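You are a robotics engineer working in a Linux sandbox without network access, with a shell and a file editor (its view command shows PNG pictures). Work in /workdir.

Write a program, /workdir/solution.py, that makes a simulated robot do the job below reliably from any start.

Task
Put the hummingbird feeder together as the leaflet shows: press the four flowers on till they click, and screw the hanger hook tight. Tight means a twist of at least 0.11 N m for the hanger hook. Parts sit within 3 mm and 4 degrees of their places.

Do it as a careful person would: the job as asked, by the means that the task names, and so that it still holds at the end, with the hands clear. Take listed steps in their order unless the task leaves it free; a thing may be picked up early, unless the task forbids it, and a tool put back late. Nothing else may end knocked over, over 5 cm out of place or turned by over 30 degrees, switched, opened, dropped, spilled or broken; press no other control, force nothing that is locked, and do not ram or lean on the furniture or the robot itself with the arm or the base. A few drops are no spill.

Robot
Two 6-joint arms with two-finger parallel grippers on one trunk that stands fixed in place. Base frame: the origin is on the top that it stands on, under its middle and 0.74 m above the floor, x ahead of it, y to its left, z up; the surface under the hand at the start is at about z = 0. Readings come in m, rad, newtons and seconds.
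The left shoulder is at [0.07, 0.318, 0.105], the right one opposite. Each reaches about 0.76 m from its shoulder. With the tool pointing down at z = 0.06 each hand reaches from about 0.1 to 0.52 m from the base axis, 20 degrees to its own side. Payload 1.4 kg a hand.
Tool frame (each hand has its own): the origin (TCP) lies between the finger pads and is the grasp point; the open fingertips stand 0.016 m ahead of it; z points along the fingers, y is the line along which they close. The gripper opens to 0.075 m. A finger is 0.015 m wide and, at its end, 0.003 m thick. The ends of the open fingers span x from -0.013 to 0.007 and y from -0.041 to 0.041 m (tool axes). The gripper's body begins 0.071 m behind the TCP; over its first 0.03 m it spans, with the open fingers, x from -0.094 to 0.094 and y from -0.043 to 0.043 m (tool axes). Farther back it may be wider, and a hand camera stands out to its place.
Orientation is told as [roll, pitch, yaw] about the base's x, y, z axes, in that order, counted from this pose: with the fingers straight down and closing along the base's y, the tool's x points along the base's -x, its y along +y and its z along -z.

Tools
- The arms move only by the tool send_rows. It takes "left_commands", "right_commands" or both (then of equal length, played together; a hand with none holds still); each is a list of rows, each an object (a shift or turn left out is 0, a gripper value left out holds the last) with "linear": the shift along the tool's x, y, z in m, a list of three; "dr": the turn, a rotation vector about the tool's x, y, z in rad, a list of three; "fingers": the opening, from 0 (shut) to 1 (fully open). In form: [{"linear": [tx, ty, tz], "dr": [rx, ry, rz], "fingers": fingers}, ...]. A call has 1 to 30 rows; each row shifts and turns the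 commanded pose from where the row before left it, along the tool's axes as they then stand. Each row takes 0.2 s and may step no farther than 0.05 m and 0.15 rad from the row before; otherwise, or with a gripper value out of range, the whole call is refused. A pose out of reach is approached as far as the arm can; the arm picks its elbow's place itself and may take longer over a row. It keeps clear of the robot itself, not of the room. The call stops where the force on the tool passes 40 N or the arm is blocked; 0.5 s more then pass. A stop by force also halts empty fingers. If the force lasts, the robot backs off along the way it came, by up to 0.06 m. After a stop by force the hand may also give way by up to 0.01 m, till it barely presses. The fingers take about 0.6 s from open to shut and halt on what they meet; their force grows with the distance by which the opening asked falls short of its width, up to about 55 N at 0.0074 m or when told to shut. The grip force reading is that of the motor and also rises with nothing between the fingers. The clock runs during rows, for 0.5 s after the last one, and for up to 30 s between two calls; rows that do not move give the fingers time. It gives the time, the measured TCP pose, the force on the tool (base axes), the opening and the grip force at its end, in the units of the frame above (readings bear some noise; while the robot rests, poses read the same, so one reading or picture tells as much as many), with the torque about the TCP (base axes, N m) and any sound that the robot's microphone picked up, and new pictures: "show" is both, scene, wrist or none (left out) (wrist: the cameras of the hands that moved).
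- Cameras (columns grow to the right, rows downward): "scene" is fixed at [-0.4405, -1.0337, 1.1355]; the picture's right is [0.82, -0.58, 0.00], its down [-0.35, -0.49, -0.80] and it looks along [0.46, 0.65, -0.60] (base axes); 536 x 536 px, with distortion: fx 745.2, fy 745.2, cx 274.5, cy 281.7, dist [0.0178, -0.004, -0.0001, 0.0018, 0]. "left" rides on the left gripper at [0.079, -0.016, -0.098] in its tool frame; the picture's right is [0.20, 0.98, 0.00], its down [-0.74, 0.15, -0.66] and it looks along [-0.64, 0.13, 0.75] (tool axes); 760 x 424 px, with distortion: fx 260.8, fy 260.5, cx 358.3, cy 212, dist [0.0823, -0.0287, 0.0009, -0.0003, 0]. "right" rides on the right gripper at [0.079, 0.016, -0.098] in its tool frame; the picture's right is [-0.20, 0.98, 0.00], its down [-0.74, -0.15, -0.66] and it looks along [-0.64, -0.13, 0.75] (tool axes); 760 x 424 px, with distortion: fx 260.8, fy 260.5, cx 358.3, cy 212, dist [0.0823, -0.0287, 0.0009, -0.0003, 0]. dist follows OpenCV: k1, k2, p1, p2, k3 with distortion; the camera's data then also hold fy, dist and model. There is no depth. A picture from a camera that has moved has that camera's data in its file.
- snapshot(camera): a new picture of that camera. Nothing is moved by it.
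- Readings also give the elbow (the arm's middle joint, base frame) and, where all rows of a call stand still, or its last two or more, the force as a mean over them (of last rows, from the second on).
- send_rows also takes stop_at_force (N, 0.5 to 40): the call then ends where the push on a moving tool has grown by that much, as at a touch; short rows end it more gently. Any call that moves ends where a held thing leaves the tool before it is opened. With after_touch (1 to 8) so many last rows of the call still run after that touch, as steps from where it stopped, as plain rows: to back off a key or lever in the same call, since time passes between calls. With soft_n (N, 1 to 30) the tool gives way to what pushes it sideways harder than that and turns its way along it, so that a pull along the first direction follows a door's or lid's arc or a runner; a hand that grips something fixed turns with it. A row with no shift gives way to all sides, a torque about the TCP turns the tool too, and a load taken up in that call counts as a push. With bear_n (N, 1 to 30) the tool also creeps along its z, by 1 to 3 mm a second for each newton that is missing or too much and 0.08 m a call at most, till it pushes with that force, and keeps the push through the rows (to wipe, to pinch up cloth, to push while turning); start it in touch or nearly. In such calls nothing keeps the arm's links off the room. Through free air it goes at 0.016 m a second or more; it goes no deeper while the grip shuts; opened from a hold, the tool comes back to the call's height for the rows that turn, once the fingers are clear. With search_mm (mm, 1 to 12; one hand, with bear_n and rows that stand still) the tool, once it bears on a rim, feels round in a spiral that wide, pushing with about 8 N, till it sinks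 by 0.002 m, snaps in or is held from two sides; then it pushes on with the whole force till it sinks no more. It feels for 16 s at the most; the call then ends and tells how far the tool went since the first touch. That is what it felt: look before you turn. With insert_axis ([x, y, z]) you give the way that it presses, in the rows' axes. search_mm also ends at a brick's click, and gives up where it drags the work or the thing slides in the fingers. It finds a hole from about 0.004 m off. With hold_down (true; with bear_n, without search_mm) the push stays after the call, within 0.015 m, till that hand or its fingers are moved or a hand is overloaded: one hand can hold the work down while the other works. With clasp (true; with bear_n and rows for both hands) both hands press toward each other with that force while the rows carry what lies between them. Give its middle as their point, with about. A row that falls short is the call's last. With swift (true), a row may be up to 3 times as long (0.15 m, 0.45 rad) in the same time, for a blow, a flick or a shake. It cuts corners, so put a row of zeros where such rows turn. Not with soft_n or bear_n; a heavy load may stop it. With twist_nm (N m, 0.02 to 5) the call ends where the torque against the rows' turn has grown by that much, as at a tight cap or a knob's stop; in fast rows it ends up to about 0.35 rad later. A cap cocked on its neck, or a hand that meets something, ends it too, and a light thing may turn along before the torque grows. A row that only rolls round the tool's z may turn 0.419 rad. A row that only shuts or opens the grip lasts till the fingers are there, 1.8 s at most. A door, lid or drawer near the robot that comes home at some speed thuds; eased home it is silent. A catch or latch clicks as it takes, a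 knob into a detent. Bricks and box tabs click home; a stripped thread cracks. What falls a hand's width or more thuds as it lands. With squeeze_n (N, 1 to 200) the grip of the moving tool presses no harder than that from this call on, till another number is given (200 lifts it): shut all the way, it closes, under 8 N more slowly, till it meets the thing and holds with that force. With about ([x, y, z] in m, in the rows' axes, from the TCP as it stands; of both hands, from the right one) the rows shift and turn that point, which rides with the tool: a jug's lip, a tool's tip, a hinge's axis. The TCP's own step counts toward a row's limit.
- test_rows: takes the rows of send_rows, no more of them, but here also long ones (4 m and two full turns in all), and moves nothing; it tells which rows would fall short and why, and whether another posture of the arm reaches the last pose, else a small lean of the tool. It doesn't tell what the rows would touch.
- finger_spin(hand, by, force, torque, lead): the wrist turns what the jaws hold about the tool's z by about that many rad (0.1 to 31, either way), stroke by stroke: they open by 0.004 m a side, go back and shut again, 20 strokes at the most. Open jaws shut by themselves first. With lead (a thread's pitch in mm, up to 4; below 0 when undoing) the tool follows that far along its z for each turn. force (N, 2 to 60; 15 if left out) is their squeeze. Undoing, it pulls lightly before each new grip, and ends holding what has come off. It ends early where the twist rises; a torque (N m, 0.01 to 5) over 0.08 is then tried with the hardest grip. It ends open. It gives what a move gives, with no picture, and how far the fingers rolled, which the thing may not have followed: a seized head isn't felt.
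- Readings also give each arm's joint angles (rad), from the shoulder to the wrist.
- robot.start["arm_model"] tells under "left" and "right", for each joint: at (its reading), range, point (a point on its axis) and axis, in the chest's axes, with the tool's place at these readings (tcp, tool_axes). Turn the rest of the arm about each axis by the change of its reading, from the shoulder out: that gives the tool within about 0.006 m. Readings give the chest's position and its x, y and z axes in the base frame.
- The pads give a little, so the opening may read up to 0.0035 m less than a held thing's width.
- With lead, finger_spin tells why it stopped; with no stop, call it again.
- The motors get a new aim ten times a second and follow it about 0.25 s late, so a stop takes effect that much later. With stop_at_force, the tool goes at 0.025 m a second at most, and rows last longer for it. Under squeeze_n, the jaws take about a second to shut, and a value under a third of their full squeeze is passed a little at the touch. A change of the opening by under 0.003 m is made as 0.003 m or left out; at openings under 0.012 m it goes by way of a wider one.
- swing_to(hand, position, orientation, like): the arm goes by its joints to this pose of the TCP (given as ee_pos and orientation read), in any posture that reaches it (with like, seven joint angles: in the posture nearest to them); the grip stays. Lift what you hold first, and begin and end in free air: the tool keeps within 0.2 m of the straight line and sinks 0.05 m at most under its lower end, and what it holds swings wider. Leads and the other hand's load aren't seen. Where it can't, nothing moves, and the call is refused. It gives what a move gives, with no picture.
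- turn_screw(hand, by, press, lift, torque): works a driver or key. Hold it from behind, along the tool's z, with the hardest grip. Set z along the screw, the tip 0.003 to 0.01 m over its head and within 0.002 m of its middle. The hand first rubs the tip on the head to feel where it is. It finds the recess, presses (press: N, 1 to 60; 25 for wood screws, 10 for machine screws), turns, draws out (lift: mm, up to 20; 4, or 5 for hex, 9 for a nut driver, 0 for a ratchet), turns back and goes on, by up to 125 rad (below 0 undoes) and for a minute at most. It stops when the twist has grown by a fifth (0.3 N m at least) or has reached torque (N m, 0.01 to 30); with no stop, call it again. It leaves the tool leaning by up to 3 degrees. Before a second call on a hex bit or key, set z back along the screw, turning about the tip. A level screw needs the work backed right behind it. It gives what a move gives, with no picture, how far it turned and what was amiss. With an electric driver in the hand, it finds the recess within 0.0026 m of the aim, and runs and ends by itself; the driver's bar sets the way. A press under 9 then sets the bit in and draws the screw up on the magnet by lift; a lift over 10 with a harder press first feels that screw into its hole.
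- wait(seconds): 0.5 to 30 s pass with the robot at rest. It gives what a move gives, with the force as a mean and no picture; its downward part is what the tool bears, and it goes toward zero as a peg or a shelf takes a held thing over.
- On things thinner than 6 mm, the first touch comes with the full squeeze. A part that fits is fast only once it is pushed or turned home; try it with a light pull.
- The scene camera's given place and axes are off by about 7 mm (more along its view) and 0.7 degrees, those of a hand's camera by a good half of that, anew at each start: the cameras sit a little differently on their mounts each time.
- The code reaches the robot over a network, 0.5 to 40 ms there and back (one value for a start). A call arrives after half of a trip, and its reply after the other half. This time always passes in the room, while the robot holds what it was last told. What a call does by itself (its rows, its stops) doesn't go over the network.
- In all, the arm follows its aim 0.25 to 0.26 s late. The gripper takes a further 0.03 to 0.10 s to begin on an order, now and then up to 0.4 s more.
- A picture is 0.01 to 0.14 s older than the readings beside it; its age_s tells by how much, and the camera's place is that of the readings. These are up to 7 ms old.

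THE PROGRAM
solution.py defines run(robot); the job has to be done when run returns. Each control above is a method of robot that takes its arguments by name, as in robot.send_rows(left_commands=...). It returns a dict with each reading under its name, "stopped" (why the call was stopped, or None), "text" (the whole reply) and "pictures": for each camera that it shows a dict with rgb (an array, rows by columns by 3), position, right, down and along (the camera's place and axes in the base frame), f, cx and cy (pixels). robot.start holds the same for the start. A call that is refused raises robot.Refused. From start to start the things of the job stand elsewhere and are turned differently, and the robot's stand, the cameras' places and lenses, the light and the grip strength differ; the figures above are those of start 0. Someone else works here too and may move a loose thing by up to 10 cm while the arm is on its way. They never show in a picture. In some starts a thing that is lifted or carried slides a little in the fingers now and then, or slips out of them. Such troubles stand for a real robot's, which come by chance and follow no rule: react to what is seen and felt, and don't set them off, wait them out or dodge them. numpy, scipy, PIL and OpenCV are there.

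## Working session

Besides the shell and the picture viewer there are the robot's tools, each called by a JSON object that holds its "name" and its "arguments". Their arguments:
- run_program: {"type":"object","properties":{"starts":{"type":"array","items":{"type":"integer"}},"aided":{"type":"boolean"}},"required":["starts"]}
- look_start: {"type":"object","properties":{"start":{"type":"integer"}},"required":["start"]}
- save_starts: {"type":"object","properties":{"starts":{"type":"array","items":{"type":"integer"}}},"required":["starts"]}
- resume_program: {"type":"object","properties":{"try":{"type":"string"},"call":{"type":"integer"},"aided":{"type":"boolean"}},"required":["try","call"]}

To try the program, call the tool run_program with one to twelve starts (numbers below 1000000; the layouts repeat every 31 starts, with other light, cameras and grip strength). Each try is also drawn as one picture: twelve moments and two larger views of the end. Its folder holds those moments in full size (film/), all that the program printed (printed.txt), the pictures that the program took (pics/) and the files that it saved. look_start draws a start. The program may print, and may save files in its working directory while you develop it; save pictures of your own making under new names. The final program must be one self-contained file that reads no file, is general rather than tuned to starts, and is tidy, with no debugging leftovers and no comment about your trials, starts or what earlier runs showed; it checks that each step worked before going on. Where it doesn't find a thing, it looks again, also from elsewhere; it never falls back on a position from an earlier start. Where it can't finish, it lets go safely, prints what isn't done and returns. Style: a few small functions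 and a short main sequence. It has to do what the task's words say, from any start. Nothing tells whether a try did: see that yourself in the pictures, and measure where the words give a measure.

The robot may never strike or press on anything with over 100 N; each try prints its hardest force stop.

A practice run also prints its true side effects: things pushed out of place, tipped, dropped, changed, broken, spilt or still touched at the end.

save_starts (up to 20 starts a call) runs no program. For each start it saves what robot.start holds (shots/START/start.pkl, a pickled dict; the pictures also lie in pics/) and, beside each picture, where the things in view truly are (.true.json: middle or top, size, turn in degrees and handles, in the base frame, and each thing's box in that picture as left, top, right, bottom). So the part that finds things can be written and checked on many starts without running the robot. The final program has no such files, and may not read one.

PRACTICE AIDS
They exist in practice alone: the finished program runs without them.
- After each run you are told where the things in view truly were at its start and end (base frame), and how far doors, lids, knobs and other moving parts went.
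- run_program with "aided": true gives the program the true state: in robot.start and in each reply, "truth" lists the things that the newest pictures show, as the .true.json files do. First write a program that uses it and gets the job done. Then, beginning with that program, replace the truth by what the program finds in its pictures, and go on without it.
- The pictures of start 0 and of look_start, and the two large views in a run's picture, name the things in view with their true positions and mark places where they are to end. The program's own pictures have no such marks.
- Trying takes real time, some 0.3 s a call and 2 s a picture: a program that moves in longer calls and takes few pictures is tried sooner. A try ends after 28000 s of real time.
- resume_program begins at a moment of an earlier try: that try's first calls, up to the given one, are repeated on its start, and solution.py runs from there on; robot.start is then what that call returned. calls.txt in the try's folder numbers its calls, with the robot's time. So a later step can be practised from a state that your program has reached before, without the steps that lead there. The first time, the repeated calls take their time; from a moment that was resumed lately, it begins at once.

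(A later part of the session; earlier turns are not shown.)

View /tmp/one.png

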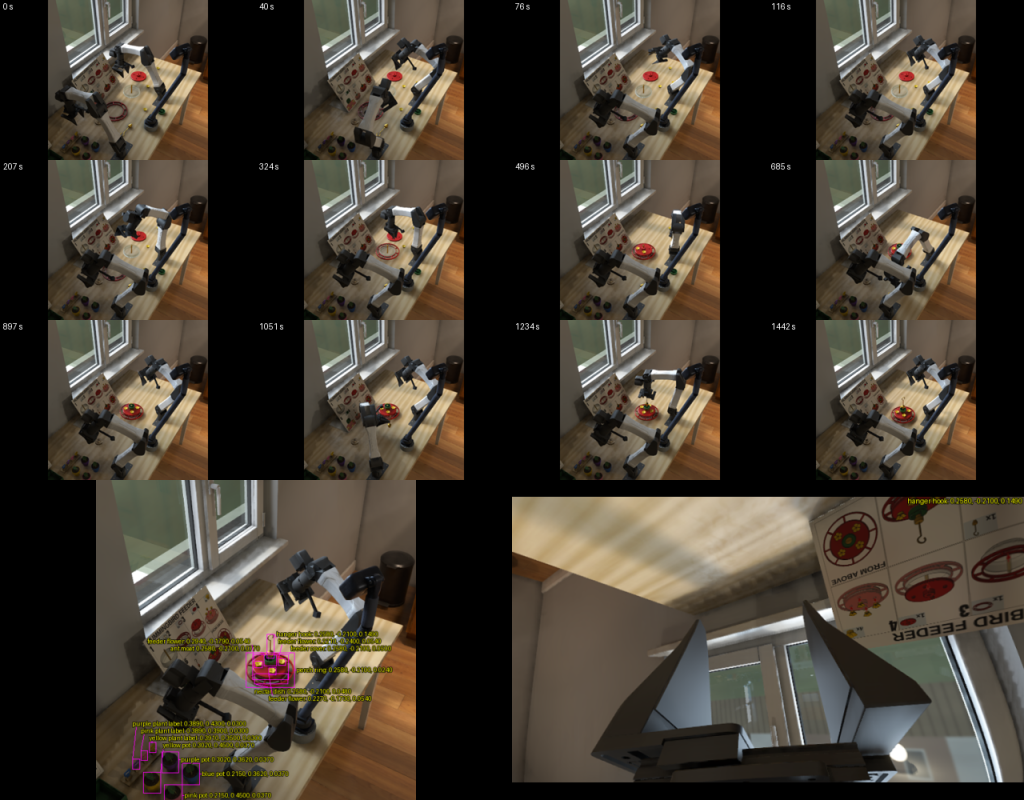

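{"name": "run_program", "arguments": {"starts": [253,254,255,256,257,258,259,260,261,262,263,264], "aided": false}}

```text
start 253: the program ran to its end; ended at 924 s after 615 calls; force stops 0; side effects: none; picture: runs/048_start253/film.png
truly, at the start (base frame, m): nectar dish middle [0.352, 0.097, 0.048], turned -4.0 degrees; perch ring middle [0.298, 0.348, 0.006], turned 100.0 degrees; feeder cover middle [0.481, -0.132, 0.015], turned -131.0 degrees; ant moat middle [0.462, 0.427, 0.013], turned 5.0 degrees; feeder flower middle [0.171, 0.064, 0.008], turned -36.0 degrees; feeder flower middle [0.195, 0.187, 0.008], turned -39.0 degrees; feeder flower middle [0.237, -0.152, 0.008], turned -178.0 degrees; feeder flower middle [0.335, -0.16, 0.008], turned -100.0 degrees; hanger hook middle [0.403, 0.594, 0.009], turned -110.0 degrees; feeder leaflet middle [0.609, 0.304, 0.133], turned -88.0 degrees; hook block middle [0.395, 0.515, 0.01], turned -90.0 degrees; yellow plant label middle [0.441, 0.7, 0.03], turned -90.0 degrees; purple pot middle [0.352, 0.712, 0.037], turned -90.0 degrees
truly, at the end (base frame, m): nectar dish middle [0.326, 0.085, 0.048], turned -37.0 degrees; perch ring middle [0.326, 0.085, 0.024], turned -20.0 degrees; feeder cover middle [0.326, 0.085, 0.05], turned -103.0 degrees; ant moat middle [0.327, 0.085, 0.077], turned -73.0 degrees; feeder flower middle [0.352, 0.045, 0.054], turned -31.0 degrees; feeder flower middle [0.367, 0.111, 0.054], turned 30.0 degrees; feeder flower middle [0.286, 0.06, 0.054], turned 113.0 degrees; feeder flower middle [0.301, 0.126, 0.054], turned -57.0 degrees; hanger hook middle [0.326, 0.085, 0.149], turned -85.0 degrees; hook block middle [0.395, 0.515, 0.01],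 turned -90.0 degrees; feeder leaflet middle [0.609, 0.304, 0.133], turned -88.0 degrees; blue pot middle [0.265, 0.712, 0.037], turned -90.0 degrees; purple pot middle [0.352, 0.712, 0.037], turned -90.0 degrees
The feeder is put together.

start 254: the program ran to its end; ended at 1012 s after 663 calls; force stops 0; side effects: none; picture: runs/048_start254/film.png
truly, at the start (base frame, m): nectar dish middle [0.359, 0.12, 0.048], turned 87.0 degrees; perch ring middle [0.328, 0.388, 0.006], turned -7.0 degrees; feeder cover middle [0.403, -0.125, 0.015], turned 90.0 degrees; ant moat middle [0.249, 0.579, 0.013], turned 134.0 degrees; feeder flower middle [0.196, -0.016, 0.008], turned -102.0 degrees; feeder flower middle [0.188, 0.203, 0.008], turned -127.0 degrees; feeder flower middle [0.282, -0.045, 0.008], turned 137.0 degrees; feeder flower middle [0.189, -0.077, 0.008], turned 75.0 degrees; hanger hook middle [0.388, 0.483, 0.016], turned -27.0 degrees; feeder leaflet middle [0.572, 0.263, 0.133], turned -88.0 degrees; hook block middle [0.398, 0.557, 0.01], turned -113.0 degrees
truly, at the end (base frame, m): nectar dish middle [0.34, 0.159, 0.048], turned 15.0 degrees; perch ring middle [0.341, 0.16, 0.024], turned -148.0 degrees; feeder cover middle [0.34, 0.159, 0.05], turned 64.0 degrees; ant moat middle [0.341, 0.159, 0.077], turned -11.0 degrees; feeder flower middle [0.325, 0.204, 0.054], turned -107.0 degrees; feeder flower middle [0.386, 0.174, 0.054], turned -93.0 degrees; feeder flower middle [0.356, 0.114, 0.054], turned 119.0 degrees; feeder flower middle [0.295, 0.143, 0.054], turned -12.0 degrees; hanger hook middle [0.34, 0.159, 0.149], turned -135.0 degrees; hook block middle [0.397, 0.558, 0.01], turned -113.0 degrees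; feeder leaflet middle [0.572, 0.263, 0.133], turned -88.0 degrees
The feeder is put together.

start 255: the program ran to its end; ended at 947 s after 626 calls; force stops 0; side effects: none; picture: runs/048_start255/film.png
truly, at the start (base frame, m): nectar dish middle [0.255, 0.057, 0.048], turned -99.0 degrees; perch ring middle [0.388, 0.263, 0.006], turned -85.0 degrees; feeder cover middle [0.378, -0.264, 0.015], turned 100.0 degrees; ant moat middle [0.062, 0.098, 0.013], turned 92.0 degrees; feeder flower middle [0.458, 0.09, 0.008], turned -45.0 degrees; feeder flower middle [0.405, -0.122, 0.008], turned 19.0 degrees; feeder flower middle [0.395, -0.053, 0.008], turned 138.0 degrees; feeder flower middle [0.107, -0.051, 0.008], turned -104.0 degrees; hanger hook middle [0.469, 0.21, 0.014], turned 48.0 degrees; hook block middle [0.395, 0.415, 0.01], turned -90.0 degrees; feeder leaflet middle [0.609, 0.191, 0.133], turned -90.0 degrees; yellow plant label middle [0.441, 0.6, 0.03], turned -90.0 degrees; purple pot middle [0.352, 0.612, 0.037], turned -90.0 degrees; blue pot middle [0.265, 0.612, 0.037], turned -90.0 degrees; pink plant label middle [0.439, 0.64, 0.03], turned -90.0 degrees; label stand middle [0.44, 0.66, 0.011], turned -90.0 degrees
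truly, at the end (base frame, m): nectar dish middle [0.244, 0.087, 0.048], turned -134.0 degrees; perch ring middle [0.244, 0.088, 0.024], turned -160.0 degrees; feeder cover middle [0.244, 0.087, 0.05], turned 156.0 degrees; ant moat middle [0.244, 0.087, 0.077], turned -109.0 degrees; feeder flower middle [0.226, 0.132, 0.054], turned -101.0 degrees; feeder flower middle [0.199, 0.07, 0.054], turned 75.0 degrees; feeder flower middle [0.261, 0.043, 0.054], turned 64.0 degrees; feeder flower middle [0.289, 0.105, 0.054], turned -100.0 degrees; hanger hook middle [0.244, 0.087, 0.149], turned -106.0 degrees; hook block middle [0.395, 0.415, 0.01], turned -90.0 degrees; blue pot middle [0.265, 0.612, 0.037], turned -90.0 degrees; purple pot middle [0.352, 0.612, 0.037], turned -90.0 degrees; pink pot middle [0.265, 0.7, 0.037], turned -90.0 degrees; feeder leaflet middle [0.609, 0.191, 0.133], turned -90.0 degrees
The feeder is put together.

start 256: the program ran to its end; ended at 1006 s after 651 calls; force stops 0; side effects: none; picture: runs/048_start256/film.png
truly, at the start (base frame, m): nectar dish middle [0.375, 0.239, 0.048], turned 2.0 degrees; perch ring middle [0.344, 0.435, 0.006], turned -88.0 degrees; feeder cover middle [0.368, 0.032, 0.015], turned -167.0 degrees; ant moat middle [0.154, 0.361, 0.013], turned 16.0 degrees; feeder flower middle [0.225, 0.14, 0.008], turned 120.0 degrees; feeder flower middle [0.32, -0.088, 0.008], turned 163.0 degrees; feeder flower middle [0.267, -0.108, 0.008], turned -173.0 degrees; feeder flower middle [0.177, 0.251, 0.008], turned 48.0 degrees; hanger hook middle [0.226, 0.595, 0.011], turned -131.0 degrees; feeder leaflet middle [0.588, 0.326, 0.133], turned -93.0 degrees; hook block middle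 [0.287, 0.607, 0.01], turned -106.0 degrees
truly, at the end (base frame, m): nectar dish middle [0.353, 0.234, 0.048], turned -14.0 degrees; perch ring middle [0.352, 0.234, 0.024], turned -178.0 degrees; feeder cover middle [0.353, 0.235, 0.05], turned -140.0 degrees; ant moat middle [0.353, 0.235, 0.077], turned 120.0 degrees; feeder flower middle [0.401, 0.23, 0.054], turned -166.0 degrees; feeder flower middle [0.349, 0.187, 0.054], turned 86.0 degrees; feeder flower middle [0.305, 0.239, 0.054], turned -110.0 degrees; feeder flower middle [0.357, 0.283, 0.054], turned 105.0 degrees; hanger hook middle [0.353, 0.234, 0.149], turned -56.0 degrees; hook block middle [0.287, 0.607, 0.01], turned -106.0 degrees; feeder leaflet middle [0.588, 0.326, 0.133], turned -93.0 degrees
The feeder is put together.

start 257: the program ran to its end; ended at 953 s after 631 calls; force stops 0; side effects: none; picture: runs/048_start257/film.png
truly, at the start (base frame, m): nectar dish middle [0.322, 0.09, 0.048], turned 110.0 degrees; perch ring middle [0.459, 0.283, 0.006], turned -137.0 degrees; feeder cover middle [0.187, -0.051, 0.015], turned -142.0 degrees; ant moat middle [0.584, 0.521, 0.013], turned -107.0 degrees; feeder flower middle [0.241, 0.206, 0.008], turned 113.0 degrees; feeder flower middle [0.191, 0.273, 0.008], turned -156.0 degrees; feeder flower middle [0.143, 0.13, 0.008], turned -169.0 degrees; feeder flower middle [-0.014, 0.12, 0.008], turned 54.0 degrees; hanger hook middle [0.502, 0.468, 0.009], turned -121.0 degrees; hook block middle [0.643, 0.368, 0.01], turned -135.0 degrees; feeder leaflet middle [0.588, 0.019, 0.133], turned -135.0 degrees; blue pot middle [0.691, 0.599, 0.037], turned -135.0 degrees; purple pot middle [0.752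, 0.537, 0.037], turned -135.0 degrees
truly, at the end (base frame, m): nectar dish middle [0.311, 0.114, 0.048], turned 81.0 degrees; perch ring middle [0.312, 0.114, 0.024], turned 160.0 degrees; feeder cover middle [0.311, 0.114, 0.05], turned -104.0 degrees; ant moat middle [0.311, 0.115, 0.077], turned -154.0 degrees; feeder flower middle [0.27, 0.09, 0.054], turned 49.0 degrees; feeder flower middle [0.336, 0.073, 0.054], turned 130.0 degrees; feeder flower middle [0.287, 0.155, 0.054], turned -122.0 degrees; feeder flower middle [0.353, 0.139, 0.054], turned -23.0 degrees; hanger hook middle [0.311, 0.114, 0.149], turned 84.0 degrees
truly, parts that move: side window handle turns from 0 (shut) to 90 (open) degrees: 0 at the start, 0 to 0 on the way, 0 at the end
The feeder is put together.

start 258: the program ran to its end; ended at 1081 s after 701 calls; force stops 0; side effects: none; picture: runs/048_start258/film.png
truly, at the start (base frame, m): nectar dish middle [0.295, 0.235, 0.048], turned -89.0 degrees; perch ring middle [0.288, 0.464, 0.006], turned -90.0 degrees; feeder cover middle [0.389, 0.022, 0.015], turned -56.0 degrees; ant moat middle [0.108, 0.53, 0.013], turned 15.0 degrees; feeder flower middle [0.408, 0.251, 0.008], turned -45.0 degrees; feeder flower middle [0.143, 0.232, 0.008], turned -93.0 degrees; feeder flower middle [0.182, -0.059, 0.008], turned 15.0 degrees; feeder flower middle [0.218, 0.035, 0.008], turned -56.0 degrees; hanger hook middle [0.407, 0.596, 0.009], turned -158.0 degrees; feeder leaflet middle [0.557, 0.374, 0.133], turned -91.0 degrees; hook block middle [0.332, 0.609, 0.01], turned -92.0 degrees
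truly, at the end (base frame, m): nectar dish middle [0.273, 0.227, 0.048], turned -116.0 degrees; perch ring middle [0.272, 0.227, 0.024], turned -176.0 degrees; feeder cover middle [0.272, 0.227, 0.05], turned -42.0 degrees; ant moat middle [0.273, 0.226, 0.077], turned 96.0 degrees; feeder flower middle [0.224, 0.225, 0.054], turned -64.0 degrees; feeder flower middle [0.275, 0.179, 0.054], turned 149.0 degrees; feeder flower middle [0.32, 0.23, 0.054], turned 82.0 degrees; feeder flower middle [0.27, 0.275, 0.054], turned -80.0 degrees; hanger hook middle [0.273, 0.227, 0.149], turned 96.0 degrees; feeder leaflet middle [0.557, 0.374, 0.133], turned -91.0 degrees; hook block middle [0.332, 0.609, 0.01], turned -92.0 degrees
truly, parts that move: side window handle turns from 0 (shut) to 90 (open) degrees: 0 at the start, 0 to 0 on the way, 0 at the end
The feeder is put together.

start 259: the program ran to its end; ended at 1123 s after 705 calls; force stops 0; side effects: none; picture: runs/048_start259/film.png
truly, at the start (base frame, m): nectar dish middle [0.324, 0.236, 0.048], turned -87.0 degrees; perch ring middle [0.326, 0.499, 0.006], turned -91.0 degrees; feeder cover middle [0.325, 0.022, 0.015], turned -78.0 degrees; ant moat middle [0.421, 0.697, 0.013], turned 74.0 degrees; feeder flower middle [0.127, 0.048, 0.008], turned 158.0 degrees; feeder flower middle [0.204, 0.356, 0.008], turned -96.0 degrees; feeder flower middle [0.145, 0.191, 0.008], turned 48.0 degrees; feeder flower middle [0.348, -0.106, 0.008], turned -52.0 degrees; hanger hook middle [0.33, 0.71, 0.009], turned 154.0 degrees; feeder leaflet middle [0.592, 0.3, 0.133], turned -87.0 degrees; hook block middle [0.348, 0.655, 0.01], turned -83.0 degrees
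truly, at the end (base frame, m): nectar dish middle [0.296, 0.231, 0.048], turned -127.0 degrees; perch ring middle [0.296, 0.231, 0.024], turned 166.0 degrees; feeder cover middle [0.296, 0.232, 0.05], turned -116.0 degrees; ant moat middle [0.296, 0.232, 0.077], turned -40.0 degrees; feeder flower middle [0.311, 0.186, 0.054], turned 180.0 degrees; feeder flower middle [0.341, 0.247, 0.054], turned -107.0 degrees; feeder flower middle [0.25, 0.216, 0.054], turned -68.0 degrees; feeder flower middle [0.28, 0.277, 0.054], turned -49.0 degrees; hanger hook middle [0.296, 0.231, 0.149], turned -86.0 degrees; feeder leaflet middle [0.592, 0.3, 0.133], turned -87.0 degrees; hook block middle [0.348, 0.655, 0.01], turned -83.0 degrees
truly, parts that move: side window handle turns from 0 (shut) to 90 (open) degrees: 0 at the start, 0 to 0 on the way, 0 at the end
The feeder is put together.

start 260: the program ran to its end; ended at 1243 s after 834 calls; force stops 0; side effects: none; picture: runs/048_start260/film.png
truly, at the start (base frame, m): nectar dish middle [0.299, 0.154, 0.048], turned -147.0 degrees; perch ring middle [0.37, 0.377, 0.006], turned -136.0 degrees; feeder cover middle [0.14, -0.117, 0.015], turned -110.0 degrees; ant moat middle [0.594, 0.426, 0.013], turned 94.0 degrees; feeder flower middle [0.166, 0.247, 0.008], turned 76.0 degrees; feeder flower middle [0.265, -0.002, 0.008], turned 88.0 degrees; feeder flower middle [0.207, 0.055, 0.008], turned 28.0 degrees; feeder flower middle [0.011, 0.101, 0.008], turned 30.0 degrees; hanger hook middle [0.723, 0.411, 0.012], turned -30.0 degrees; hook block middle [0.659, 0.368, 0.01], turned -129.0 degrees; feeder leaflet middle [0.621, 0.044, 0.133], turned -139.0 degrees; blue pot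 middle [0.691, 0.599, 0.037], turned -135.0 degrees; purple pot middle [0.752, 0.537, 0.037], turned -135.0 degrees
truly, at the end (base frame, m): nectar dish middle [0.35, 0.281, 0.048], turned -150.0 degrees; perch ring middle [0.351, 0.281, 0.024], turned 170.0 degrees; feeder cover middle [0.35, 0.281, 0.05], turned 113.0 degrees; ant moat middle [0.35, 0.282, 0.077], turned 40.0 degrees; feeder flower middle [0.367, 0.326, 0.054], turned 97.0 degrees; feeder flower middle [0.332, 0.237, 0.054], turned 52.0 degrees; feeder flower middle [0.394, 0.264, 0.054], turned 38.0 degrees; feeder flower middle [0.305, 0.299, 0.054], turned 82.0 degrees; hanger hook middle [0.35, 0.281, 0.149], turned 76.0 degrees; side window handle middle [0.414, -0.405, 0.537], turned to 0.0 degrees (shut 0.0, open 90.0)
truly, parts that move: side window handle turns from 0 (shut) to 90 (open) degrees: 0 at the start, 0 to 0 on the way, 0 at the end; side window casement turns from 0 (shut) to 80 (open) degrees: 0 at the start, 0 to 0 on the way, 0 at the end
The feeder is put together.

start 261: the program ran to its end; ended at 960 s after 638 calls; force stops 0; side effects: none; picture: runs/048_start261/film.png
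truly, at the start (base frame, m): nectar dish middle [0.35, 0.13, 0.048], turned -90.0 degrees; perch ring middle [0.244, 0.369, 0.006], turned 92.0 degrees; feeder cover middle [0.532, -0.126, 0.015], turned -117.0 degrees; ant moat middle [0.309, 0.571, 0.013], turned 144.0 degrees; feeder flower middle [0.227, -0.04, 0.008], turned -48.0 degrees; feeder flower middle [0.2, 0.21, 0.008], turned 86.0 degrees; feeder flower middle [0.301, -0.031, 0.008], turned -167.0 degrees; feeder flower middle [0.307, -0.083, 0.008], turned -6.0 degrees; hanger hook middle [0.3, 0.243, 0.012], turned 82.0 degrees; feeder leaflet middle [0.579, 0.258, 0.133], turned -100.0 degrees; hook block middle [0.395, 0.515, 0.01], turned -90.0 degrees; yellow plant label middle [0.441, 0.7, 0.03], turned -90.0 degrees; purple pot middle [0.352, 0.712, 0.037], turned -90.0 degrees
truly, at the end (base frame, m): nectar dish middle [0.308, 0.143, 0.048], turned -89.0 degrees; perch ring middle [0.308, 0.143, 0.024], turned -29.0 degrees; feeder cover middle [0.308, 0.144, 0.05], turned -58.0 degrees; ant moat middle [0.308, 0.144, 0.077], turned 54.0 degrees; feeder flower middle [0.355, 0.133, 0.054], turned -9.0 degrees; feeder flower middle [0.319, 0.191, 0.054], turned -177.0 degrees; feeder flower middle [0.261, 0.155, 0.054], turned -123.0 degrees; feeder flower middle [0.297, 0.097, 0.054], turned -39.0 degrees; hanger hook middle [0.308, 0.143, 0.149], turned 118.0 degrees; hook block middle [0.395, 0.515, 0.01], turned -90.0 degrees; feeder leaflet middle [0.579, 0.258, 0.133], turned -100.0 degrees; blue pot middle [0.265, 0.712, 0.037], turned -90.0 degrees
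The feeder is put together.

start 262: the program ran to its end; ended at 1356 s after 869 calls; force stops 0; side effects: none; picture: runs/048_start262/film.png
truly, at the start (base frame, m): nectar dish middle [0.381, 0.235, 0.048], turned 32.0 degrees; perch ring middle [0.361, 0.466, 0.006], turned -91.0 degrees; feeder cover middle [0.483, -0.032, 0.015], turned 7.0 degrees; ant moat middle [0.272, 0.676, 0.013], turned -145.0 degrees; feeder flower middle [0.309, 0.081, 0.008], turned -1.0 degrees; feeder flower middle [0.155, -0.161, 0.008], turned 15.0 degrees; feeder flower middle [0.135, 0.17, 0.008], turned -179.0 degrees; feeder flower middle [0.217, 0.265, 0.008], turned 2.0 degrees; hanger hook middle [0.181, 0.588, 0.009], turned 88.0 degrees; feeder leaflet middle [0.613, 0.316, 0.133], turned -89.0 degrees; hook block middle [0.395, 0.615, 0.01], turned -90.0 degrees
truly, at the end (base frame, m): nectar dish middle [0.357, 0.27, 0.048], turned -23.0 degrees; perch ring middle [0.358, 0.27, 0.024], turned 169.0 degrees; feeder cover middle [0.357, 0.271, 0.05], turned 65.0 degrees; ant moat middle [0.357, 0.27, 0.077], turned 98.0 degrees; feeder flower middle [0.341, 0.316, 0.054], turned -27.0 degrees; feeder flower middle [0.312, 0.254, 0.054], turned 174.0 degrees; feeder flower middle [0.402, 0.287, 0.054], turned -119.0 degrees; feeder flower middle [0.373, 0.225, 0.054], turned -67.0 degrees; hanger hook middle [0.357, 0.27, 0.149], turned 86.0 degrees; hook block middle [0.395, 0.615, 0.01], turned -90.0 degrees; feeder leaflet middle [0.613, 0.316, 0.133], turned -89.0 degrees
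Trouble: the left arm was stopped: stopped in row 5 (left hand): the held thing left the tool; the commanded pose is now the measured one.
Trouble: the left arm was stopped: stopped in row 5 (left hand): the held thing left the tool; the commanded pose is now the measured one.
The feeder is put together.

start 263: the program ran to its end; ended at 911 s after 591 calls; force stops 0; side effects: none; picture: runs/048_start263/film.png
truly, at the start (base frame, m): nectar dish middle [0.359, 0.138, 0.048], turned -175.0 degrees; perch ring middle [0.36, 0.405, 0.006], turned -90.0 degrees; feeder cover middle [0.448, -0.063, 0.015], turned -152.0 degrees; ant moat middle [0.163, 0.474, 0.013], turned -69.0 degrees; feeder flower middle [0.206, 0.399, 0.008], turned 108.0 degrees; feeder flower middle [0.29, -0.117, 0.008], turned 54.0 degrees; feeder flower middle [0.24, 0.066, 0.008], turned -48.0 degrees; feeder flower middle [0.134, -0.031, 0.008], turned 125.0 degrees; hanger hook middle [0.308, 0.427, 0.019], turned 158.0 degrees; feeder leaflet middle [0.592, 0.329, 0.133], turned -86.0 degrees; hook block middle [0.395, 0.565, 0.01], turned -90.0 degrees
truly, at the end (base frame, m): nectar dish middle [0.344, 0.161, 0.048], turned 140.0 degrees; perch ring middle [0.344, 0.162, 0.024], turned 166.0 degrees; feeder cover middle [0.344, 0.162, 0.05], turned 120.0 degrees; ant moat middle [0.345, 0.162, 0.077], turned 128.0 degrees; feeder flower middle [0.39, 0.149, 0.054], turned -16.0 degrees; feeder flower middle [0.356, 0.208, 0.054], turned 8.0 degrees; feeder flower middle [0.297, 0.174, 0.054], turned -84.0 degrees; feeder flower middle [0.331, 0.116, 0.054], turned 108.0 degrees; hanger hook middle [0.344, 0.161, 0.149], turned -107.0 degrees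; hook block middle [0.395, 0.565, 0.01], turned -90.0 degrees; feeder leaflet middle [0.592, 0.329, 0.133], turned -86.0 degrees
The feeder is put together.

start 264: the program ran to its end; ended at 883 s after 594 calls; force stops 0; side effects: none; picture: runs/048_start264/film.png
truly, at the start (base frame, m): nectar dish middle [0.42, 0.151, 0.048], turned 77.0 degrees; perch ring middle [0.342, 0.399, 0.006], turned 144.0 degrees; feeder cover middle [0.17, -0.069, 0.015], turned -24.0 degrees; ant moat middle [0.537, 0.314, 0.013], turned 138.0 degrees; feeder flower middle [0.236, 0.079, 0.008], turned 167.0 degrees; feeder flower middle [0.304, -0.021, 0.008], turned -147.0 degrees; feeder flower middle [0.21, 0.231, 0.008], turned -39.0 degrees; feeder flower middle [0.039, 0.103, 0.008], turned 61.0 degrees; hanger hook middle [0.555, 0.489, 0.009], turned -61.0 degrees; hook block middle [0.643, 0.368, 0.01], turned -135.0 degrees; feeder leaflet middle [0.643, 0.051, 0.133], turned -137.0 degrees; blue pot middle [0.691, 0.599, 0.037], turned -135.0 degrees; purple pot middle [0.752, 0.537, 0.037], turned -135.0 degrees
truly, at the end (base frame, m): nectar dish middle [0.346, 0.172, 0.048], turned 59.0 degrees; perch ring middle [0.346, 0.173, 0.024], turned 71.0 degrees; feeder cover middle [0.345, 0.173, 0.05], turned 1.0 degrees; ant moat middle [0.346, 0.172, 0.077], turned 61.0 degrees; feeder flower middle [0.311, 0.206, 0.054], turned 174.0 degrees; feeder flower middle [0.38, 0.139, 0.054], turned -144.0 degrees; feeder flower middle [0.312, 0.138, 0.054], turned -162.0 degrees; feeder flower middle [0.379, 0.207, 0.054], turned 117.0 degrees; hanger hook middle [0.346, 0.172, 0.149], turned -86.0 degrees
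truly, parts that move: side window handle turns from 0 (shut) to 90 (open) degrees: 0 at the start, 0 to 0 on the way, 0 at the end
The feeder is put together.
```

{"name": "run_program", "arguments": {"starts": [291,296,302,322,333,265,266,267,268,269,270,271], "aided": false}}

```text
start 291: the program ran to its end; ended at 1057 s after 689 calls; force stops 0; side effects: none; picture: runs/049_start291/film.png
truly, at the start (base frame, m): nectar dish middle [0.299, 0.154, 0.048], turned -147.0 degrees; perch ring middle [0.37, 0.377, 0.006], turned -136.0 degrees; feeder cover middle [0.14, -0.117, 0.015], turned -110.0 degrees; ant moat middle [0.594, 0.426, 0.013], turned 94.0 degrees; feeder flower middle [0.166, 0.247, 0.008], turned 76.0 degrees; feeder flower middle [0.265, -0.002, 0.008], turned 88.0 degrees; feeder flower middle [0.207, 0.055, 0.008], turned 28.0 degrees; feeder flower middle [0.011, 0.101, 0.008], turned 30.0 degrees; hanger hook middle [0.723, 0.411, 0.012], turned -30.0 degrees; hook block middle [0.659, 0.368, 0.01], turned -129.0 degrees; feeder leaflet middle [0.621, 0.044, 0.133], turned -139.0 degrees; blue pot middle [0.691, 0.599, 0.037], turned -135.0 degrees; purple pot middle [0.752, 0.537, 0.037], turned -135.0 degrees
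truly, at the end (base frame, m): nectar dish middle [0.286, 0.185, 0.048], turned 176.0 degrees; perch ring middle [0.286, 0.185, 0.024], turned 140.0 degrees; feeder cover middle [0.286, 0.185, 0.05], turned -115.0 degrees; ant moat middle [0.286, 0.186, 0.077], turned -48.0 degrees; feeder flower middle [0.241, 0.168, 0.054], turned -70.0 degrees; feeder flower middle [0.303, 0.14, 0.054], turned 108.0 degrees; feeder flower middle [0.331, 0.201, 0.054], turned 174.0 degrees; feeder flower middle [0.27, 0.23, 0.054], turned 84.0 degrees; hanger hook middle [0.286, 0.185, 0.149], turned -95.0 degrees; side window handle middle [0.414, -0.405, 0.537], turned to 0.0 degrees (shut 0.0, open 90.0)
truly, parts that move: side window handle turns from 0 (shut) to 90 (open) degrees: 0 at the start, 0 to 0 on the way, 0 at the end; side window casement turns from 0 (shut) to 80 (open) degrees: 0 at the start, 0 to 0 on the way, 0 at the end
The feeder is put together.

start 296: the program ran to its end; ended at 911 s after 598 calls; force stops 0; side effects: none; picture: runs/049_start296/film.png
truly, at the start (base frame, m): nectar dish middle [0.38, -0.289, 0.048], turned 32.0 degrees; perch ring middle [0.34, -0.058, 0.006], turned -93.0 degrees; feeder cover middle [0.191, -0.664, 0.015], turned -152.0 degrees; ant moat middle [0.28, 0.172, 0.013], turned -107.0 degrees; feeder flower middle [0.242, -0.238, 0.008], turned 143.0 degrees; feeder flower middle [0.135, -0.261, 0.008], turned 60.0 degrees; feeder flower middle [0.227, -0.488, 0.008], turned -66.0 degrees; feeder flower middle [0.227, -0.388, 0.008], turned 174.0 degrees; hanger hook middle [0.211, -0.12, 0.009], turned -109.0 degrees; yellow plant label middle [0.441, 0.3, 0.03], turned -90.0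 degrees; purple pot middle [0.352, 0.312, 0.037], turned -90.0 degrees; pink plant label middle [0.439, 0.34, 0.03], turned -90.0 degrees; purple plant label middle [0.439, 0.38, 0.03], turned -90.0 degrees; label stand middle [0.44, 0.36, 0.011], turned -90.0 degrees; yellow pot middle [0.352, 0.4, 0.037], turned -90.0 degrees; blue plant label middle [0.439, 0.42, 0.03], turned -90.0 degrees
truly, at the end (base frame, m): nectar dish middle [0.358, -0.286, 0.048], turned 1.0 degrees; perch ring middle [0.358, -0.286, 0.024], turned -139.0 degrees; feeder cover middle [0.358, -0.287, 0.05], turned -105.0 degrees; ant moat middle [0.358, -0.286, 0.077], turned 163.0 degrees; feeder flower middle [0.317, -0.311, 0.054], turned 30.0 degrees; feeder flower middle [0.382, -0.328, 0.054], turned 105.0 degrees; feeder flower middle [0.334, -0.245, 0.054], turned -39.0 degrees; feeder flower middle [0.399, -0.262, 0.054], turned -92.0 degrees; hanger hook middle [0.358, -0.286, 0.149], turned 116.0 degrees; blue pot middle [0.265, 0.312, 0.037], turned -90.0 degrees; purple pot middle [0.352, 0.312, 0.037], turned -90.0 degrees; pink plant label middle [0.439, 0.34, 0.03], turned -90.0 degrees; yellow plant label middle [0.441, 0.3, 0.03], turned -90.0 degrees; label stand middle [0.44, 0.36, 0.011], turned -90.0 degrees; feeder leaflet middle [0.62, -0.193, 0.133], turned -89.0 degrees
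The feeder is put together.

start 302: the program ran to its end; ended at 1045 s after 670 calls; force stops 0; side effects: hf block was pushed out of place; picture: runs/049_start302/film.png
truly, at the start (base frame, m): nectar dish middle [0.379, 0.207, 0.048], turned -97.0 degrees; perch ring middle [0.379, 0.422, 0.006], turned -1.0 degrees; feeder cover middle [0.396, 0.018, 0.015], turned 101.0 degrees; ant moat middle [0.208, 0.353, 0.013], turned 117.0 degrees; feeder flower middle [0.272, -0.041, 0.008], turned -176.0 degrees; feeder flower middle [0.204, -0.066, 0.008], turned 112.0 degrees; feeder flower middle [0.231, 0.133, 0.008], turned 147.0 degrees; hanger hook middle [0.564, 0.593, 0.009], turned -29.0 degrees; feeder leaflet middle [0.624, 0.298, 0.133], turned -89.0 degrees; hook block middle [0.513, 0.595, 0.01], turned -54.0 degrees
truly, at the end (base frame, m): nectar dish middle [0.367, 0.198, 0.048], turned -135.0 degrees; perch ring middle [0.366, 0.198, 0.024], turned -57.0 degrees; feeder cover middle [0.366, 0.198, 0.049], turned 108.0 degrees; ant moat middle [0.367, 0.198, 0.077], turned 96.0 degrees; feeder flower middle [0.345, 0.155, 0.054], turned 142.0 degrees; feeder flower middle [0.409, 0.177, 0.054], turned 126.0 degrees; feeder flower middle [0.323, 0.219, 0.054], turned 162.0 degrees; feeder flower middle [0.388, 0.241, 0.054], turned 44.0 degrees; hanger hook middle [0.367, 0.198, 0.149], turned -101.0 degrees; feeder leaflet middle [0.624, 0.298, 0.133], turned -89.0 degrees
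truly, parts that move: side window handle turns from 0 (shut) to 90 (open) degrees: 0 at the start, 0 to 0 on the way, 0 at the end
The feeder is put together.

start 322: the program ran to its end; ended at 1464 s after 1015 calls; force stops 0; side effects: none; picture: runs/049_start322/film.png
truly, at the start (base frame, m): nectar dish middle [0.299, 0.154, 0.048], turned -147.0 degrees; perch ring middle [0.37, 0.377, 0.006], turned -136.0 degrees; feeder cover middle [0.14, -0.117, 0.015], turned -110.0 degrees; ant moat middle [0.594, 0.426, 0.013], turned 94.0 degrees; feeder flower middle [0.166, 0.247, 0.008], turned 76.0 degrees; feeder flower middle [0.265, -0.002, 0.008], turned 88.0 degrees; feeder flower middle [0.207, 0.055, 0.008], turned 28.0 degrees; feeder flower middle [0.011, 0.101, 0.008], turned 30.0 degrees; hanger hook middle [0.723, 0.411, 0.012], turned -30.0 degrees; hook block middle [0.659, 0.368, 0.01], turned -129.0 degrees; feeder leaflet middle [0.621, 0.044, 0.133], turned -139.0 degrees; blue pot middle [0.691, 0.599, 0.037], turned -135.0 degrees; purple pot middle [0.752, 0.537, 0.037], turned -135.0 degrees
truly, at the end (base frame, m): nectar dish middle [0.287, 0.176, 0.048], turned -173.0 degrees; perch ring middle [0.288, 0.176, 0.024], turned 151.0 degrees; feeder cover middle [0.287, 0.177, 0.05], turned -104.0 degrees; ant moat middle [0.288, 0.176, 0.077], turned -3.0 degrees; feeder flower middle [0.246, 0.151, 0.054], turned -59.0 degrees; feeder flower middle [0.328, 0.202, 0.054], turned -177.0 degrees; feeder flower middle [0.312, 0.136, 0.054], turned 123.0 degrees; feeder flower middle [0.262, 0.218, 0.054], turned 80.0 degrees; hanger hook middle [0.287, 0.176, 0.149], turned 91.0 degrees; side window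 handle middle [0.414, -0.405, 0.537], turned to 0.0 degrees (shut 0.0, open 90.0)
truly, parts that move: side window handle turns from 0 (shut) to 90 (open) degrees: 0 at the start, 0 to 0 on the way, 0 at the end; side window casement turns from 0 (shut) to 80 (open) degrees: 0 at the start, 0 to 0 on the way, 0 at the end
Trouble: the feeder flower does not go on.
The feeder is put together.

start 333: the program ran to its end; ended at 1056 s after 670 calls; force stops 0; side effects: hf block was pushed out of place; picture: runs/049_start333/film.png
truly, at the start (base frame, m): nectar dish middle [0.379, 0.207, 0.048], turned -97.0 degrees; perch ring middle [0.379, 0.422, 0.006], turned -1.0 degrees; feeder cover middle [0.396, 0.018, 0.015], turned 101.0 degrees; ant moat middle [0.208, 0.353, 0.013], turned 117.0 degrees; feeder flower middle [0.272, -0.041, 0.008], turned -176.0 degrees; feeder flower middle [0.204, -0.066, 0.008], turned 112.0 degrees; feeder flower middle [0.231, 0.133, 0.008], turned 147.0 degrees; feeder flower middle [0.095, 0.04, 0.008], turned -66.0 degrees; hanger hook middle [0.564, 0.593, 0.009], turned -29.0 degrees; feeder leaflet middle [0.624, 0.298, 0.133], turned -89.0 degrees; hook block middle [0.513, 0.595, 0.01], turned -54.0 degrees
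truly, at the end (base frame, m): nectar dish middle [0.381, 0.231, 0.048], turned -145.0 degrees; perch ring middle [0.381, 0.232, 0.024], turned -94.0 degrees; feeder cover middle [0.381, 0.232, 0.049], turned 85.0 degrees; ant moat middle [0.382, 0.232, 0.077], turned -21.0 degrees; feeder flower middle [0.345, 0.202, 0.054], turned 116.0 degrees; feeder flower middle [0.412, 0.196, 0.054], turned 118.0 degrees; feeder flower middle [0.351, 0.269, 0.054], turned 142.0 degrees; feeder flower middle [0.418, 0.263, 0.054], turned 36.0 degrees; hanger hook middle [0.381, 0.231, 0.149], turned -106.0 degrees; feeder leaflet middle [0.624, 0.298, 0.133], turned -89.0 degrees
truly, parts that move: side window handle turns from 0 (shut) to 90 (open) degrees: 0 at the start, 0 to 0 on the way, 0 at the end
The feeder is put together.

start 265: the program ran to its end; ended at 2026 s after 1192 calls; force stops 0; side effects: none; picture: runs/049_start265/film.png
truly, at the start (base frame, m): nectar dish middle [0.38, -0.289, 0.048], turned 32.0 degrees; perch ring middle [0.34, -0.058, 0.006], turned -93.0 degrees; feeder cover middle [0.191, -0.664, 0.015], turned -152.0 degrees; ant moat middle [0.28, 0.172, 0.013], turned -107.0 degrees; feeder flower middle [0.227, -0.488, 0.008], turned -66.0 degrees; feeder flower middle [0.227, -0.388, 0.008], turned 174.0 degrees; hanger hook middle [0.211, -0.12, 0.009], turned -109.0 degrees; yellow plant label middle [0.441, 0.3, 0.03], turned -90.0 degrees; purple pot middle [0.352, 0.312, 0.037], turned -90.0 degrees; pink plant label middle [0.439, 0.34, 0.03], turned -90.0 degrees; purple plant label middle [0.439, 0.38, 0.03], turned -90.0 degrees; label stand middle [0.44, 0.36, 0.011], turned -90.0 degrees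; yellow pot middle [0.352, 0.4, 0.037], turned -90.0 degrees; blue plant label middle [0.439, 0.42, 0.03], turned -90.0 degrees; blue pot middle [0.265, 0.312, 0.037], turned -90.0 degrees; pink pot middle [0.265, 0.4, 0.037], turned -90.0 degrees
truly, at the end (base frame, m): nectar dish middle [0.381, -0.289, 0.048], turned 32.0 degrees; perch ring middle [0.382, -0.289, 0.024], turned -150.0 degrees; feeder cover middle [0.38, -0.289, 0.05], turned -36.0 degrees; ant moat middle [0.28, 0.172, 0.013], turned -107.0 degrees; feeder flower middle [0.388, -0.336, 0.054], turned 57.0 degrees; feeder flower middle [0.133, -0.25, 0.011], turned 20.0 degrees; feeder flower middle [0.428, -0.282, 0.054], turned -3.0 degrees; feeder flower middle [0.373, -0.242, 0.054], turned -62.0 degrees; blue pot middle [0.265, 0.312, 0.037], turned -90.0 degrees; pink pot middle [0.265, 0.4, 0.037], turned -90.0 degrees; purple pot middle [0.352, 0.312, 0.037], turned -90.0 degrees; yellow pot middle [0.352, 0.4, 0.037], turned -90.0 degrees; pink plant label middle [0.439, 0.34, 0.03], turned -90.0 degrees; purple plant label middle [0.439, 0.38, 0.03], turned -90.0 degrees; yellow plant label middle [0.441, 0.3, 0.03], turned -90.0 degrees; blue plant label middle [0.439, 0.42, 0.03], turned -90.0 degrees
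Trouble: the feeder flower is out of reach.
Trouble: the feeder flower is not where it was.
Trouble: the feeder flower is not where it was.
Trouble: the feeder flower is not where it was.
Trouble: the feeder flower is not where it was.
Trouble: the feeder flower is not where it was.
Trouble: the feeder flower is not where it was.
Not done: fitting the feeder flower, fitting the ant moat, fitting the hanger hook, screwing the hook tight

start 266: the program ran to its end; ended at 1028 s after 694 calls; force stops 0; side effects: none; picture: runs/049_start266/film.png
truly, at the start (base frame, m): nectar dish middle [0.354, -0.218, 0.048], turned -112.0 degrees; perch ring middle [0.332, 0.046, 0.006], turned -92.0 degrees; feeder cover middle [0.427, -0.427, 0.015], turned 177.0 degrees; ant moat middle [0.101, 0.088, 0.013], turned 142.0 degrees; feeder flower middle [0.093, -0.053, 0.008], turned 40.0 degrees; feeder flower middle [0.468, -0.086, 0.008], turned 172.0 degrees; feeder flower middle [0.237, -0.39, 0.008], turned -45.0 degrees; feeder flower middle [0.307, -0.357, 0.008], turned -128.0 degrees; hanger hook middle [0.364, 0.249, 0.011], turned 140.0 degrees; yellow plant label middle [0.441, 0.4, 0.03], turned -90.0 degrees; purple pot middle [0.352, 0.412, 0.037], turned -90.0 degrees; hook block middle [0.296, 0.236, 0.01], turned -75.0 degrees; pink plant label middle [0.439, 0.44, 0.03], turned -90.0 degrees; blue pot middle [0.265, 0.412, 0.037], turned -90.0 degrees; label stand middle [0.44, 0.46, 0.011], turned -90.0 degrees; purple plant label middle [0.439, 0.48, 0.03], turned -90.0 degrees
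truly, at the end (base frame, m): nectar dish middle [0.347, -0.203, 0.048], turned 109.0 degrees; perch ring middle [0.348, -0.203, 0.024], turned 118.0 degrees; feeder cover middle [0.348, -0.204, 0.049], turned 57.0 degrees; ant moat middle [0.348, -0.204, 0.077], turned -72.0 degrees; feeder flower middle [0.338, -0.157, 0.054], turned 134.0 degrees; feeder flower middle [0.357, -0.251, 0.054], turned 82.0 degrees; feeder flower middle [0.395, -0.194, 0.054], turned -175.0 degrees; feeder flower middle [0.301, -0.214, 0.054], turned 18.0 degrees; hanger hook middle [0.347, -0.203, 0.149], turned -173.0 degrees; blue pot middle [0.265, 0.412, 0.037], turned -90.0 degrees; purple pot middle [0.352, 0.412, 0.037], turned -90.0 degrees; pink pot middle [0.265, 0.5, 0.037], turned -90.0 degrees; hook block middle [0.296, 0.236, 0.01], turned -75.0 degrees; yellow plant label middle [0.441, 0.4, 0.03], turned -90.0 degrees; label stand middle [0.44, 0.46, 0.011], turned -90.0 degrees
The feeder is put together.

start 267: the program ran to its end; ended at 1208 s after 786 calls; force stops 0; side effects: none; picture: runs/049_start267/film.png
truly, at the start (base frame, m): nectar dish middle [0.194, 0.149, 0.048], turned 85.0 degrees; perch ring middle [0.379, 0.41, 0.006], turned -89.0 degrees; feeder cover middle [0.454, -0.119, 0.015], turned 73.0 degrees; ant moat middle [0.159, 0.388, 0.013], turned 134.0 degrees; feeder flower middle [0.281, -0.059, 0.008], turned 85.0 degrees; feeder flower middle [0.212, -0.07, 0.008], turned -36.0 degrees; feeder flower middle [0.404, 0.193, 0.008], turned -87.0 degrees; hanger hook middle [0.385, 0.37, 0.014], turned 111.0 degrees; feeder leaflet middle [0.614, 0.225, 0.133], turned -89.0 degrees; hook block middle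 [0.395, 0.565, 0.01], turned -90.0 degrees
truly, at the end (base frame, m): nectar dish middle [0.295, 0.356, 0.048], turned 108.0 degrees; perch ring middle [0.295, 0.356, 0.024], turned -80.0 degrees; feeder cover middle [0.295, 0.357, 0.05], turned 112.0 degrees; ant moat middle [0.295, 0.356, 0.077], turned 6.0 degrees; feeder flower middle [0.276, 0.313, 0.054], turned 93.0 degrees; feeder flower middle [0.251, 0.376, 0.054], turned 113.0 degrees; feeder flower middle [0.34, 0.338, 0.054], turned -17.0 degrees; feeder flower middle [0.314, 0.401, 0.054], turned -28.0 degrees; hanger hook middle [0.295, 0.356, 0.149], turned -66.0 degrees; hook block middle [0.395, 0.565, 0.01], turned -90.0 degrees; feeder leaflet middle [0.614, 0.225, 0.133], turned -89.0 degrees
Trouble: the left arm was stopped: stopped in row 5 (left hand): the held thing left the tool; the commanded pose is now the measured one.
The feeder is put together.

start 268: the program ran to its end; ended at 1084 s after 711 calls; force stops 0; side effects: none; picture: runs/049_start268/film.png
truly, at the start (base frame, m): nectar dish middle [0.289, 0.101, 0.048], turned -95.0 degrees; perch ring middle [0.253, 0.305, 0.006], turned -89.0 degrees; feeder cover middle [0.427, -0.152, 0.015], turned -157.0 degrees; ant moat middle [0.22, 0.474, 0.013], turned -45.0 degrees; feeder flower middle [0.267, -0.168, 0.008], turned 113.0 degrees; feeder flower middle [0.062, 0.111, 0.008], turned 108.0 degrees; feeder flower middle [0.229, -0.083, 0.008], turned -74.0 degrees; feeder flower middle [0.08, -0.021, 0.008], turned -160.0 degrees; hanger hook middle [0.355, 0.295, 0.014], turned 39.0 degrees; feeder leaflet middle [0.562, 0.216, 0.133], turned -88.0 degrees; hook block middle [0.345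, 0.515, 0.01], turned -90.0 degrees; yellow plant label middle [0.391, 0.7, 0.03], turned -90.0 degrees
truly, at the end (base frame, m): nectar dish middle [0.276, 0.11, 0.048], turned -108.0 degrees; perch ring middle [0.275, 0.109, 0.024], turned 148.0 degrees; feeder cover middle [0.275, 0.11, 0.05], turned -143.0 degrees; ant moat middle [0.276, 0.111, 0.077], turned 165.0 degrees; feeder flower middle [0.282, 0.158, 0.054], turned 92.0 degrees; feeder flower middle [0.269, 0.063, 0.054], turned 18.0 degrees; feeder flower middle [0.323, 0.104, 0.054], turned -48.0 degrees; feeder flower middle [0.228, 0.117, 0.054], turned 138.0 degrees; hanger hook middle [0.276, 0.11, 0.149], turned -80.0 degrees; hook block middle [0.345, 0.515, 0.01], turned -90.0 degrees; feeder leaflet middle [0.562, 0.216, 0.133], turned -88.0 degrees
The feeder is put together.

start 269: the program ran to its end; ended at 1079 s after 715 calls; force stops 0; side effects: none; picture: runs/049_start269/film.png
truly, at the start (base frame, m): nectar dish middle [0.36, -0.266, 0.048], turned 82.0 degrees; perch ring middle [0.383, -0.049, 0.006], turned -86.0 degrees; feeder cover middle [0.271, -0.495, 0.015], turned 74.0 degrees; ant moat middle [0.143, 0.011, 0.013], turned 80.0 degrees; feeder flower middle [0.235, -0.299, 0.008], turned -72.0 degrees; feeder flower middle [0.208, -0.229, 0.008], turned -45.0 degrees; feeder flower middle [0.456, -0.409, 0.008], turned 154.0 degrees; feeder flower middle [0.396, -0.527, 0.008], turned -7.0 degrees; hanger hook middle [0.499, 0.06, 0.009], turned 108.0 degrees; yellow plant label middle [0.441, 0.3, 0.03], turned -90.0 degrees; purple pot middle [0.352, 0.312, 0.037], turned -90.0 degrees; pink plant label middle [0.439, 0.34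, 0.03], turned -90.0 degrees; purple plant label middle [0.439, 0.38, 0.03], turned -90.0 degrees; label stand middle [0.44, 0.36, 0.011], turned -90.0 degrees; yellow pot middle [0.352, 0.4, 0.037], turned -90.0 degrees; blue plant label middle [0.439, 0.42, 0.03], turned -90.0 degrees
truly, at the end (base frame, m): nectar dish middle [0.335, -0.209, 0.048], turned -15.0 degrees; perch ring middle [0.335, -0.209, 0.024], turned 172.0 degrees; feeder cover middle [0.335, -0.209, 0.05], turned 28.0 degrees; ant moat middle [0.335, -0.209, 0.077], turned -123.0 degrees; feeder flower middle [0.289, -0.195, 0.054], turned 104.0 degrees; feeder flower middle [0.321, -0.255, 0.054], turned -121.0 degrees; feeder flower middle [0.381, -0.223, 0.054], turned 156.0 degrees; hanger hook middle [0.335, -0.209, 0.149], turned 60.0 degrees; blue pot middle [0.265, 0.312, 0.037], turned -90.0 degrees; pink pot middle [0.265, 0.4, 0.037], turned -90.0 degrees; purple pot middle [0.352, 0.312, 0.037], turned -90.0 degrees; yellow pot middle [0.352, 0.4, 0.037], turned -90.0 degrees; pink plant label middle [0.439, 0.34, 0.03], turned -90.0 degrees; purple plant label middle [0.439, 0.38, 0.03], turned -90.0 degrees; yellow plant label middle [0.441, 0.3, 0.03], turned -90.0 degrees; blue plant label middle [0.439, 0.42, 0.03], turned -90.0 degrees
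Trouble: the left arm was stopped: stopped in row 5 (left hand): the held thing left the tool; the commanded pose is now the measured one.
The feeder is put together.

start 270: the program ran to its end; ended at 945 s after 621 calls; force stops 0; side effects: none; picture: runs/049_start270/film.png
truly, at the start (base frame, m): nectar dish middle [0.365, 0.145, 0.048], turned 175.0 degrees; perch ring middle [0.224, 0.385, 0.006], turned 87.0 degrees; feeder cover middle [0.408, -0.159, 0.015], turned -41.0 degrees; ant moat middle [0.415, 0.394, 0.013], turned -25.0 degrees; feeder flower middle [0.264, -0.137, 0.008], turned -132.0 degrees; feeder flower middle [0.216, 0.123, 0.008], turned -69.0 degrees; feeder flower middle [0.132, 0.112, 0.008], turned 96.0 degrees; feeder flower middle [0.297, -0.004, 0.008], turned 39.0 degrees; hanger hook middle [0.524, 0.512, 0.009], turned 97.0 degrees; feeder leaflet middle [0.597, 0.211, 0.133], turned -93.0 degrees; hook block middle [0.435, 0.532, 0.01], turned -79.0 degrees; yellow plant label middle [0.441, 0.7, 0.03], turned -90.0 degrees; purple pot middle [0.352, 0.712, 0.037], turned -90.0 degrees
truly, at the end (base frame, m): nectar dish middle [0.342, 0.152, 0.048], turned 160.0 degrees; perch ring middle [0.342, 0.153, 0.024], turned -25.0 degrees; feeder cover middle [0.342, 0.153, 0.05], turned 59.0 degrees; ant moat middle [0.342, 0.152, 0.077], turned -84.0 degrees; feeder flower middle [0.353, 0.106, 0.054], turned -142.0 degrees; feeder flower middle [0.33, 0.199, 0.054], turned 51.0 degrees; feeder flower middle [0.388, 0.164, 0.054], turned 150.0 degrees; feeder flower middle [0.295, 0.141, 0.054], turned 108.0 degrees; hanger hook middle [0.342, 0.152, 0.149], turned -79.0 degrees; hook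 block middle [0.435, 0.532, 0.01], turned -79.0 degrees; feeder leaflet middle [0.597, 0.211, 0.133], turned -93.0 degrees; blue pot middle [0.265, 0.712, 0.037], turned -90.0 degrees
The feeder is put together.

start 271: the program ran to its end; ended at 1004 s after 637 calls; force stops 0; side effects: hf block was pushed out of place; picture: runs/049_start271/film.png
truly, at the start (base frame, m): nectar dish middle [0.379, 0.207, 0.048], turned -97.0 degrees; perch ring middle [0.379, 0.422, 0.006], turned -1.0 degrees; feeder cover middle [0.396, 0.018, 0.015], turned 101.0 degrees; ant moat middle [0.208, 0.353, 0.013], turned 117.0 degrees; feeder flower middle [0.272, -0.041, 0.008], turned -176.0 degrees; feeder flower middle [0.204, -0.066, 0.008], turned 112.0 degrees; feeder flower middle [0.231, 0.133, 0.008], turned 147.0 degrees; feeder flower middle [0.095, 0.04, 0.008], turned -66.0 degrees; hanger hook middle [0.564, 0.593, 0.009], turned -29.0 degrees; feeder leaflet middle [0.624, 0.298, 0.133], turned -89.0 degrees; hook block middle [0.513, 0.595, 0.01], turned -54.0 degrees
truly, at the end (base frame, m): nectar dish middle [0.373, 0.234, 0.048], turned -144.0 degrees; perch ring middle [0.373, 0.234, 0.024], turned -105.0 degrees; feeder cover middle [0.372, 0.234, 0.05], turned 98.0 degrees; ant moat middle [0.372, 0.234, 0.077], turned 98.0 degrees; feeder flower middle [0.343, 0.196, 0.054], turned 130.0 degrees; feeder flower middle [0.41, 0.205, 0.054], turned 120.0 degrees; feeder flower middle [0.334, 0.263, 0.054], turned 146.0 degrees; feeder flower middle [0.401, 0.273, 0.054], turned 37.0 degrees; hanger hook middle [0.373, 0.234, 0.149], turned -98.0 degrees; feeder leaflet middle [0.624, 0.298, 0.133], turned -89.0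 degrees
truly, parts that move: side window handle turns from 0 (shut) to 90 (open) degrees: 0 at the start, 0 to 0 on the way, 0 at the end
The feeder is put together.
```

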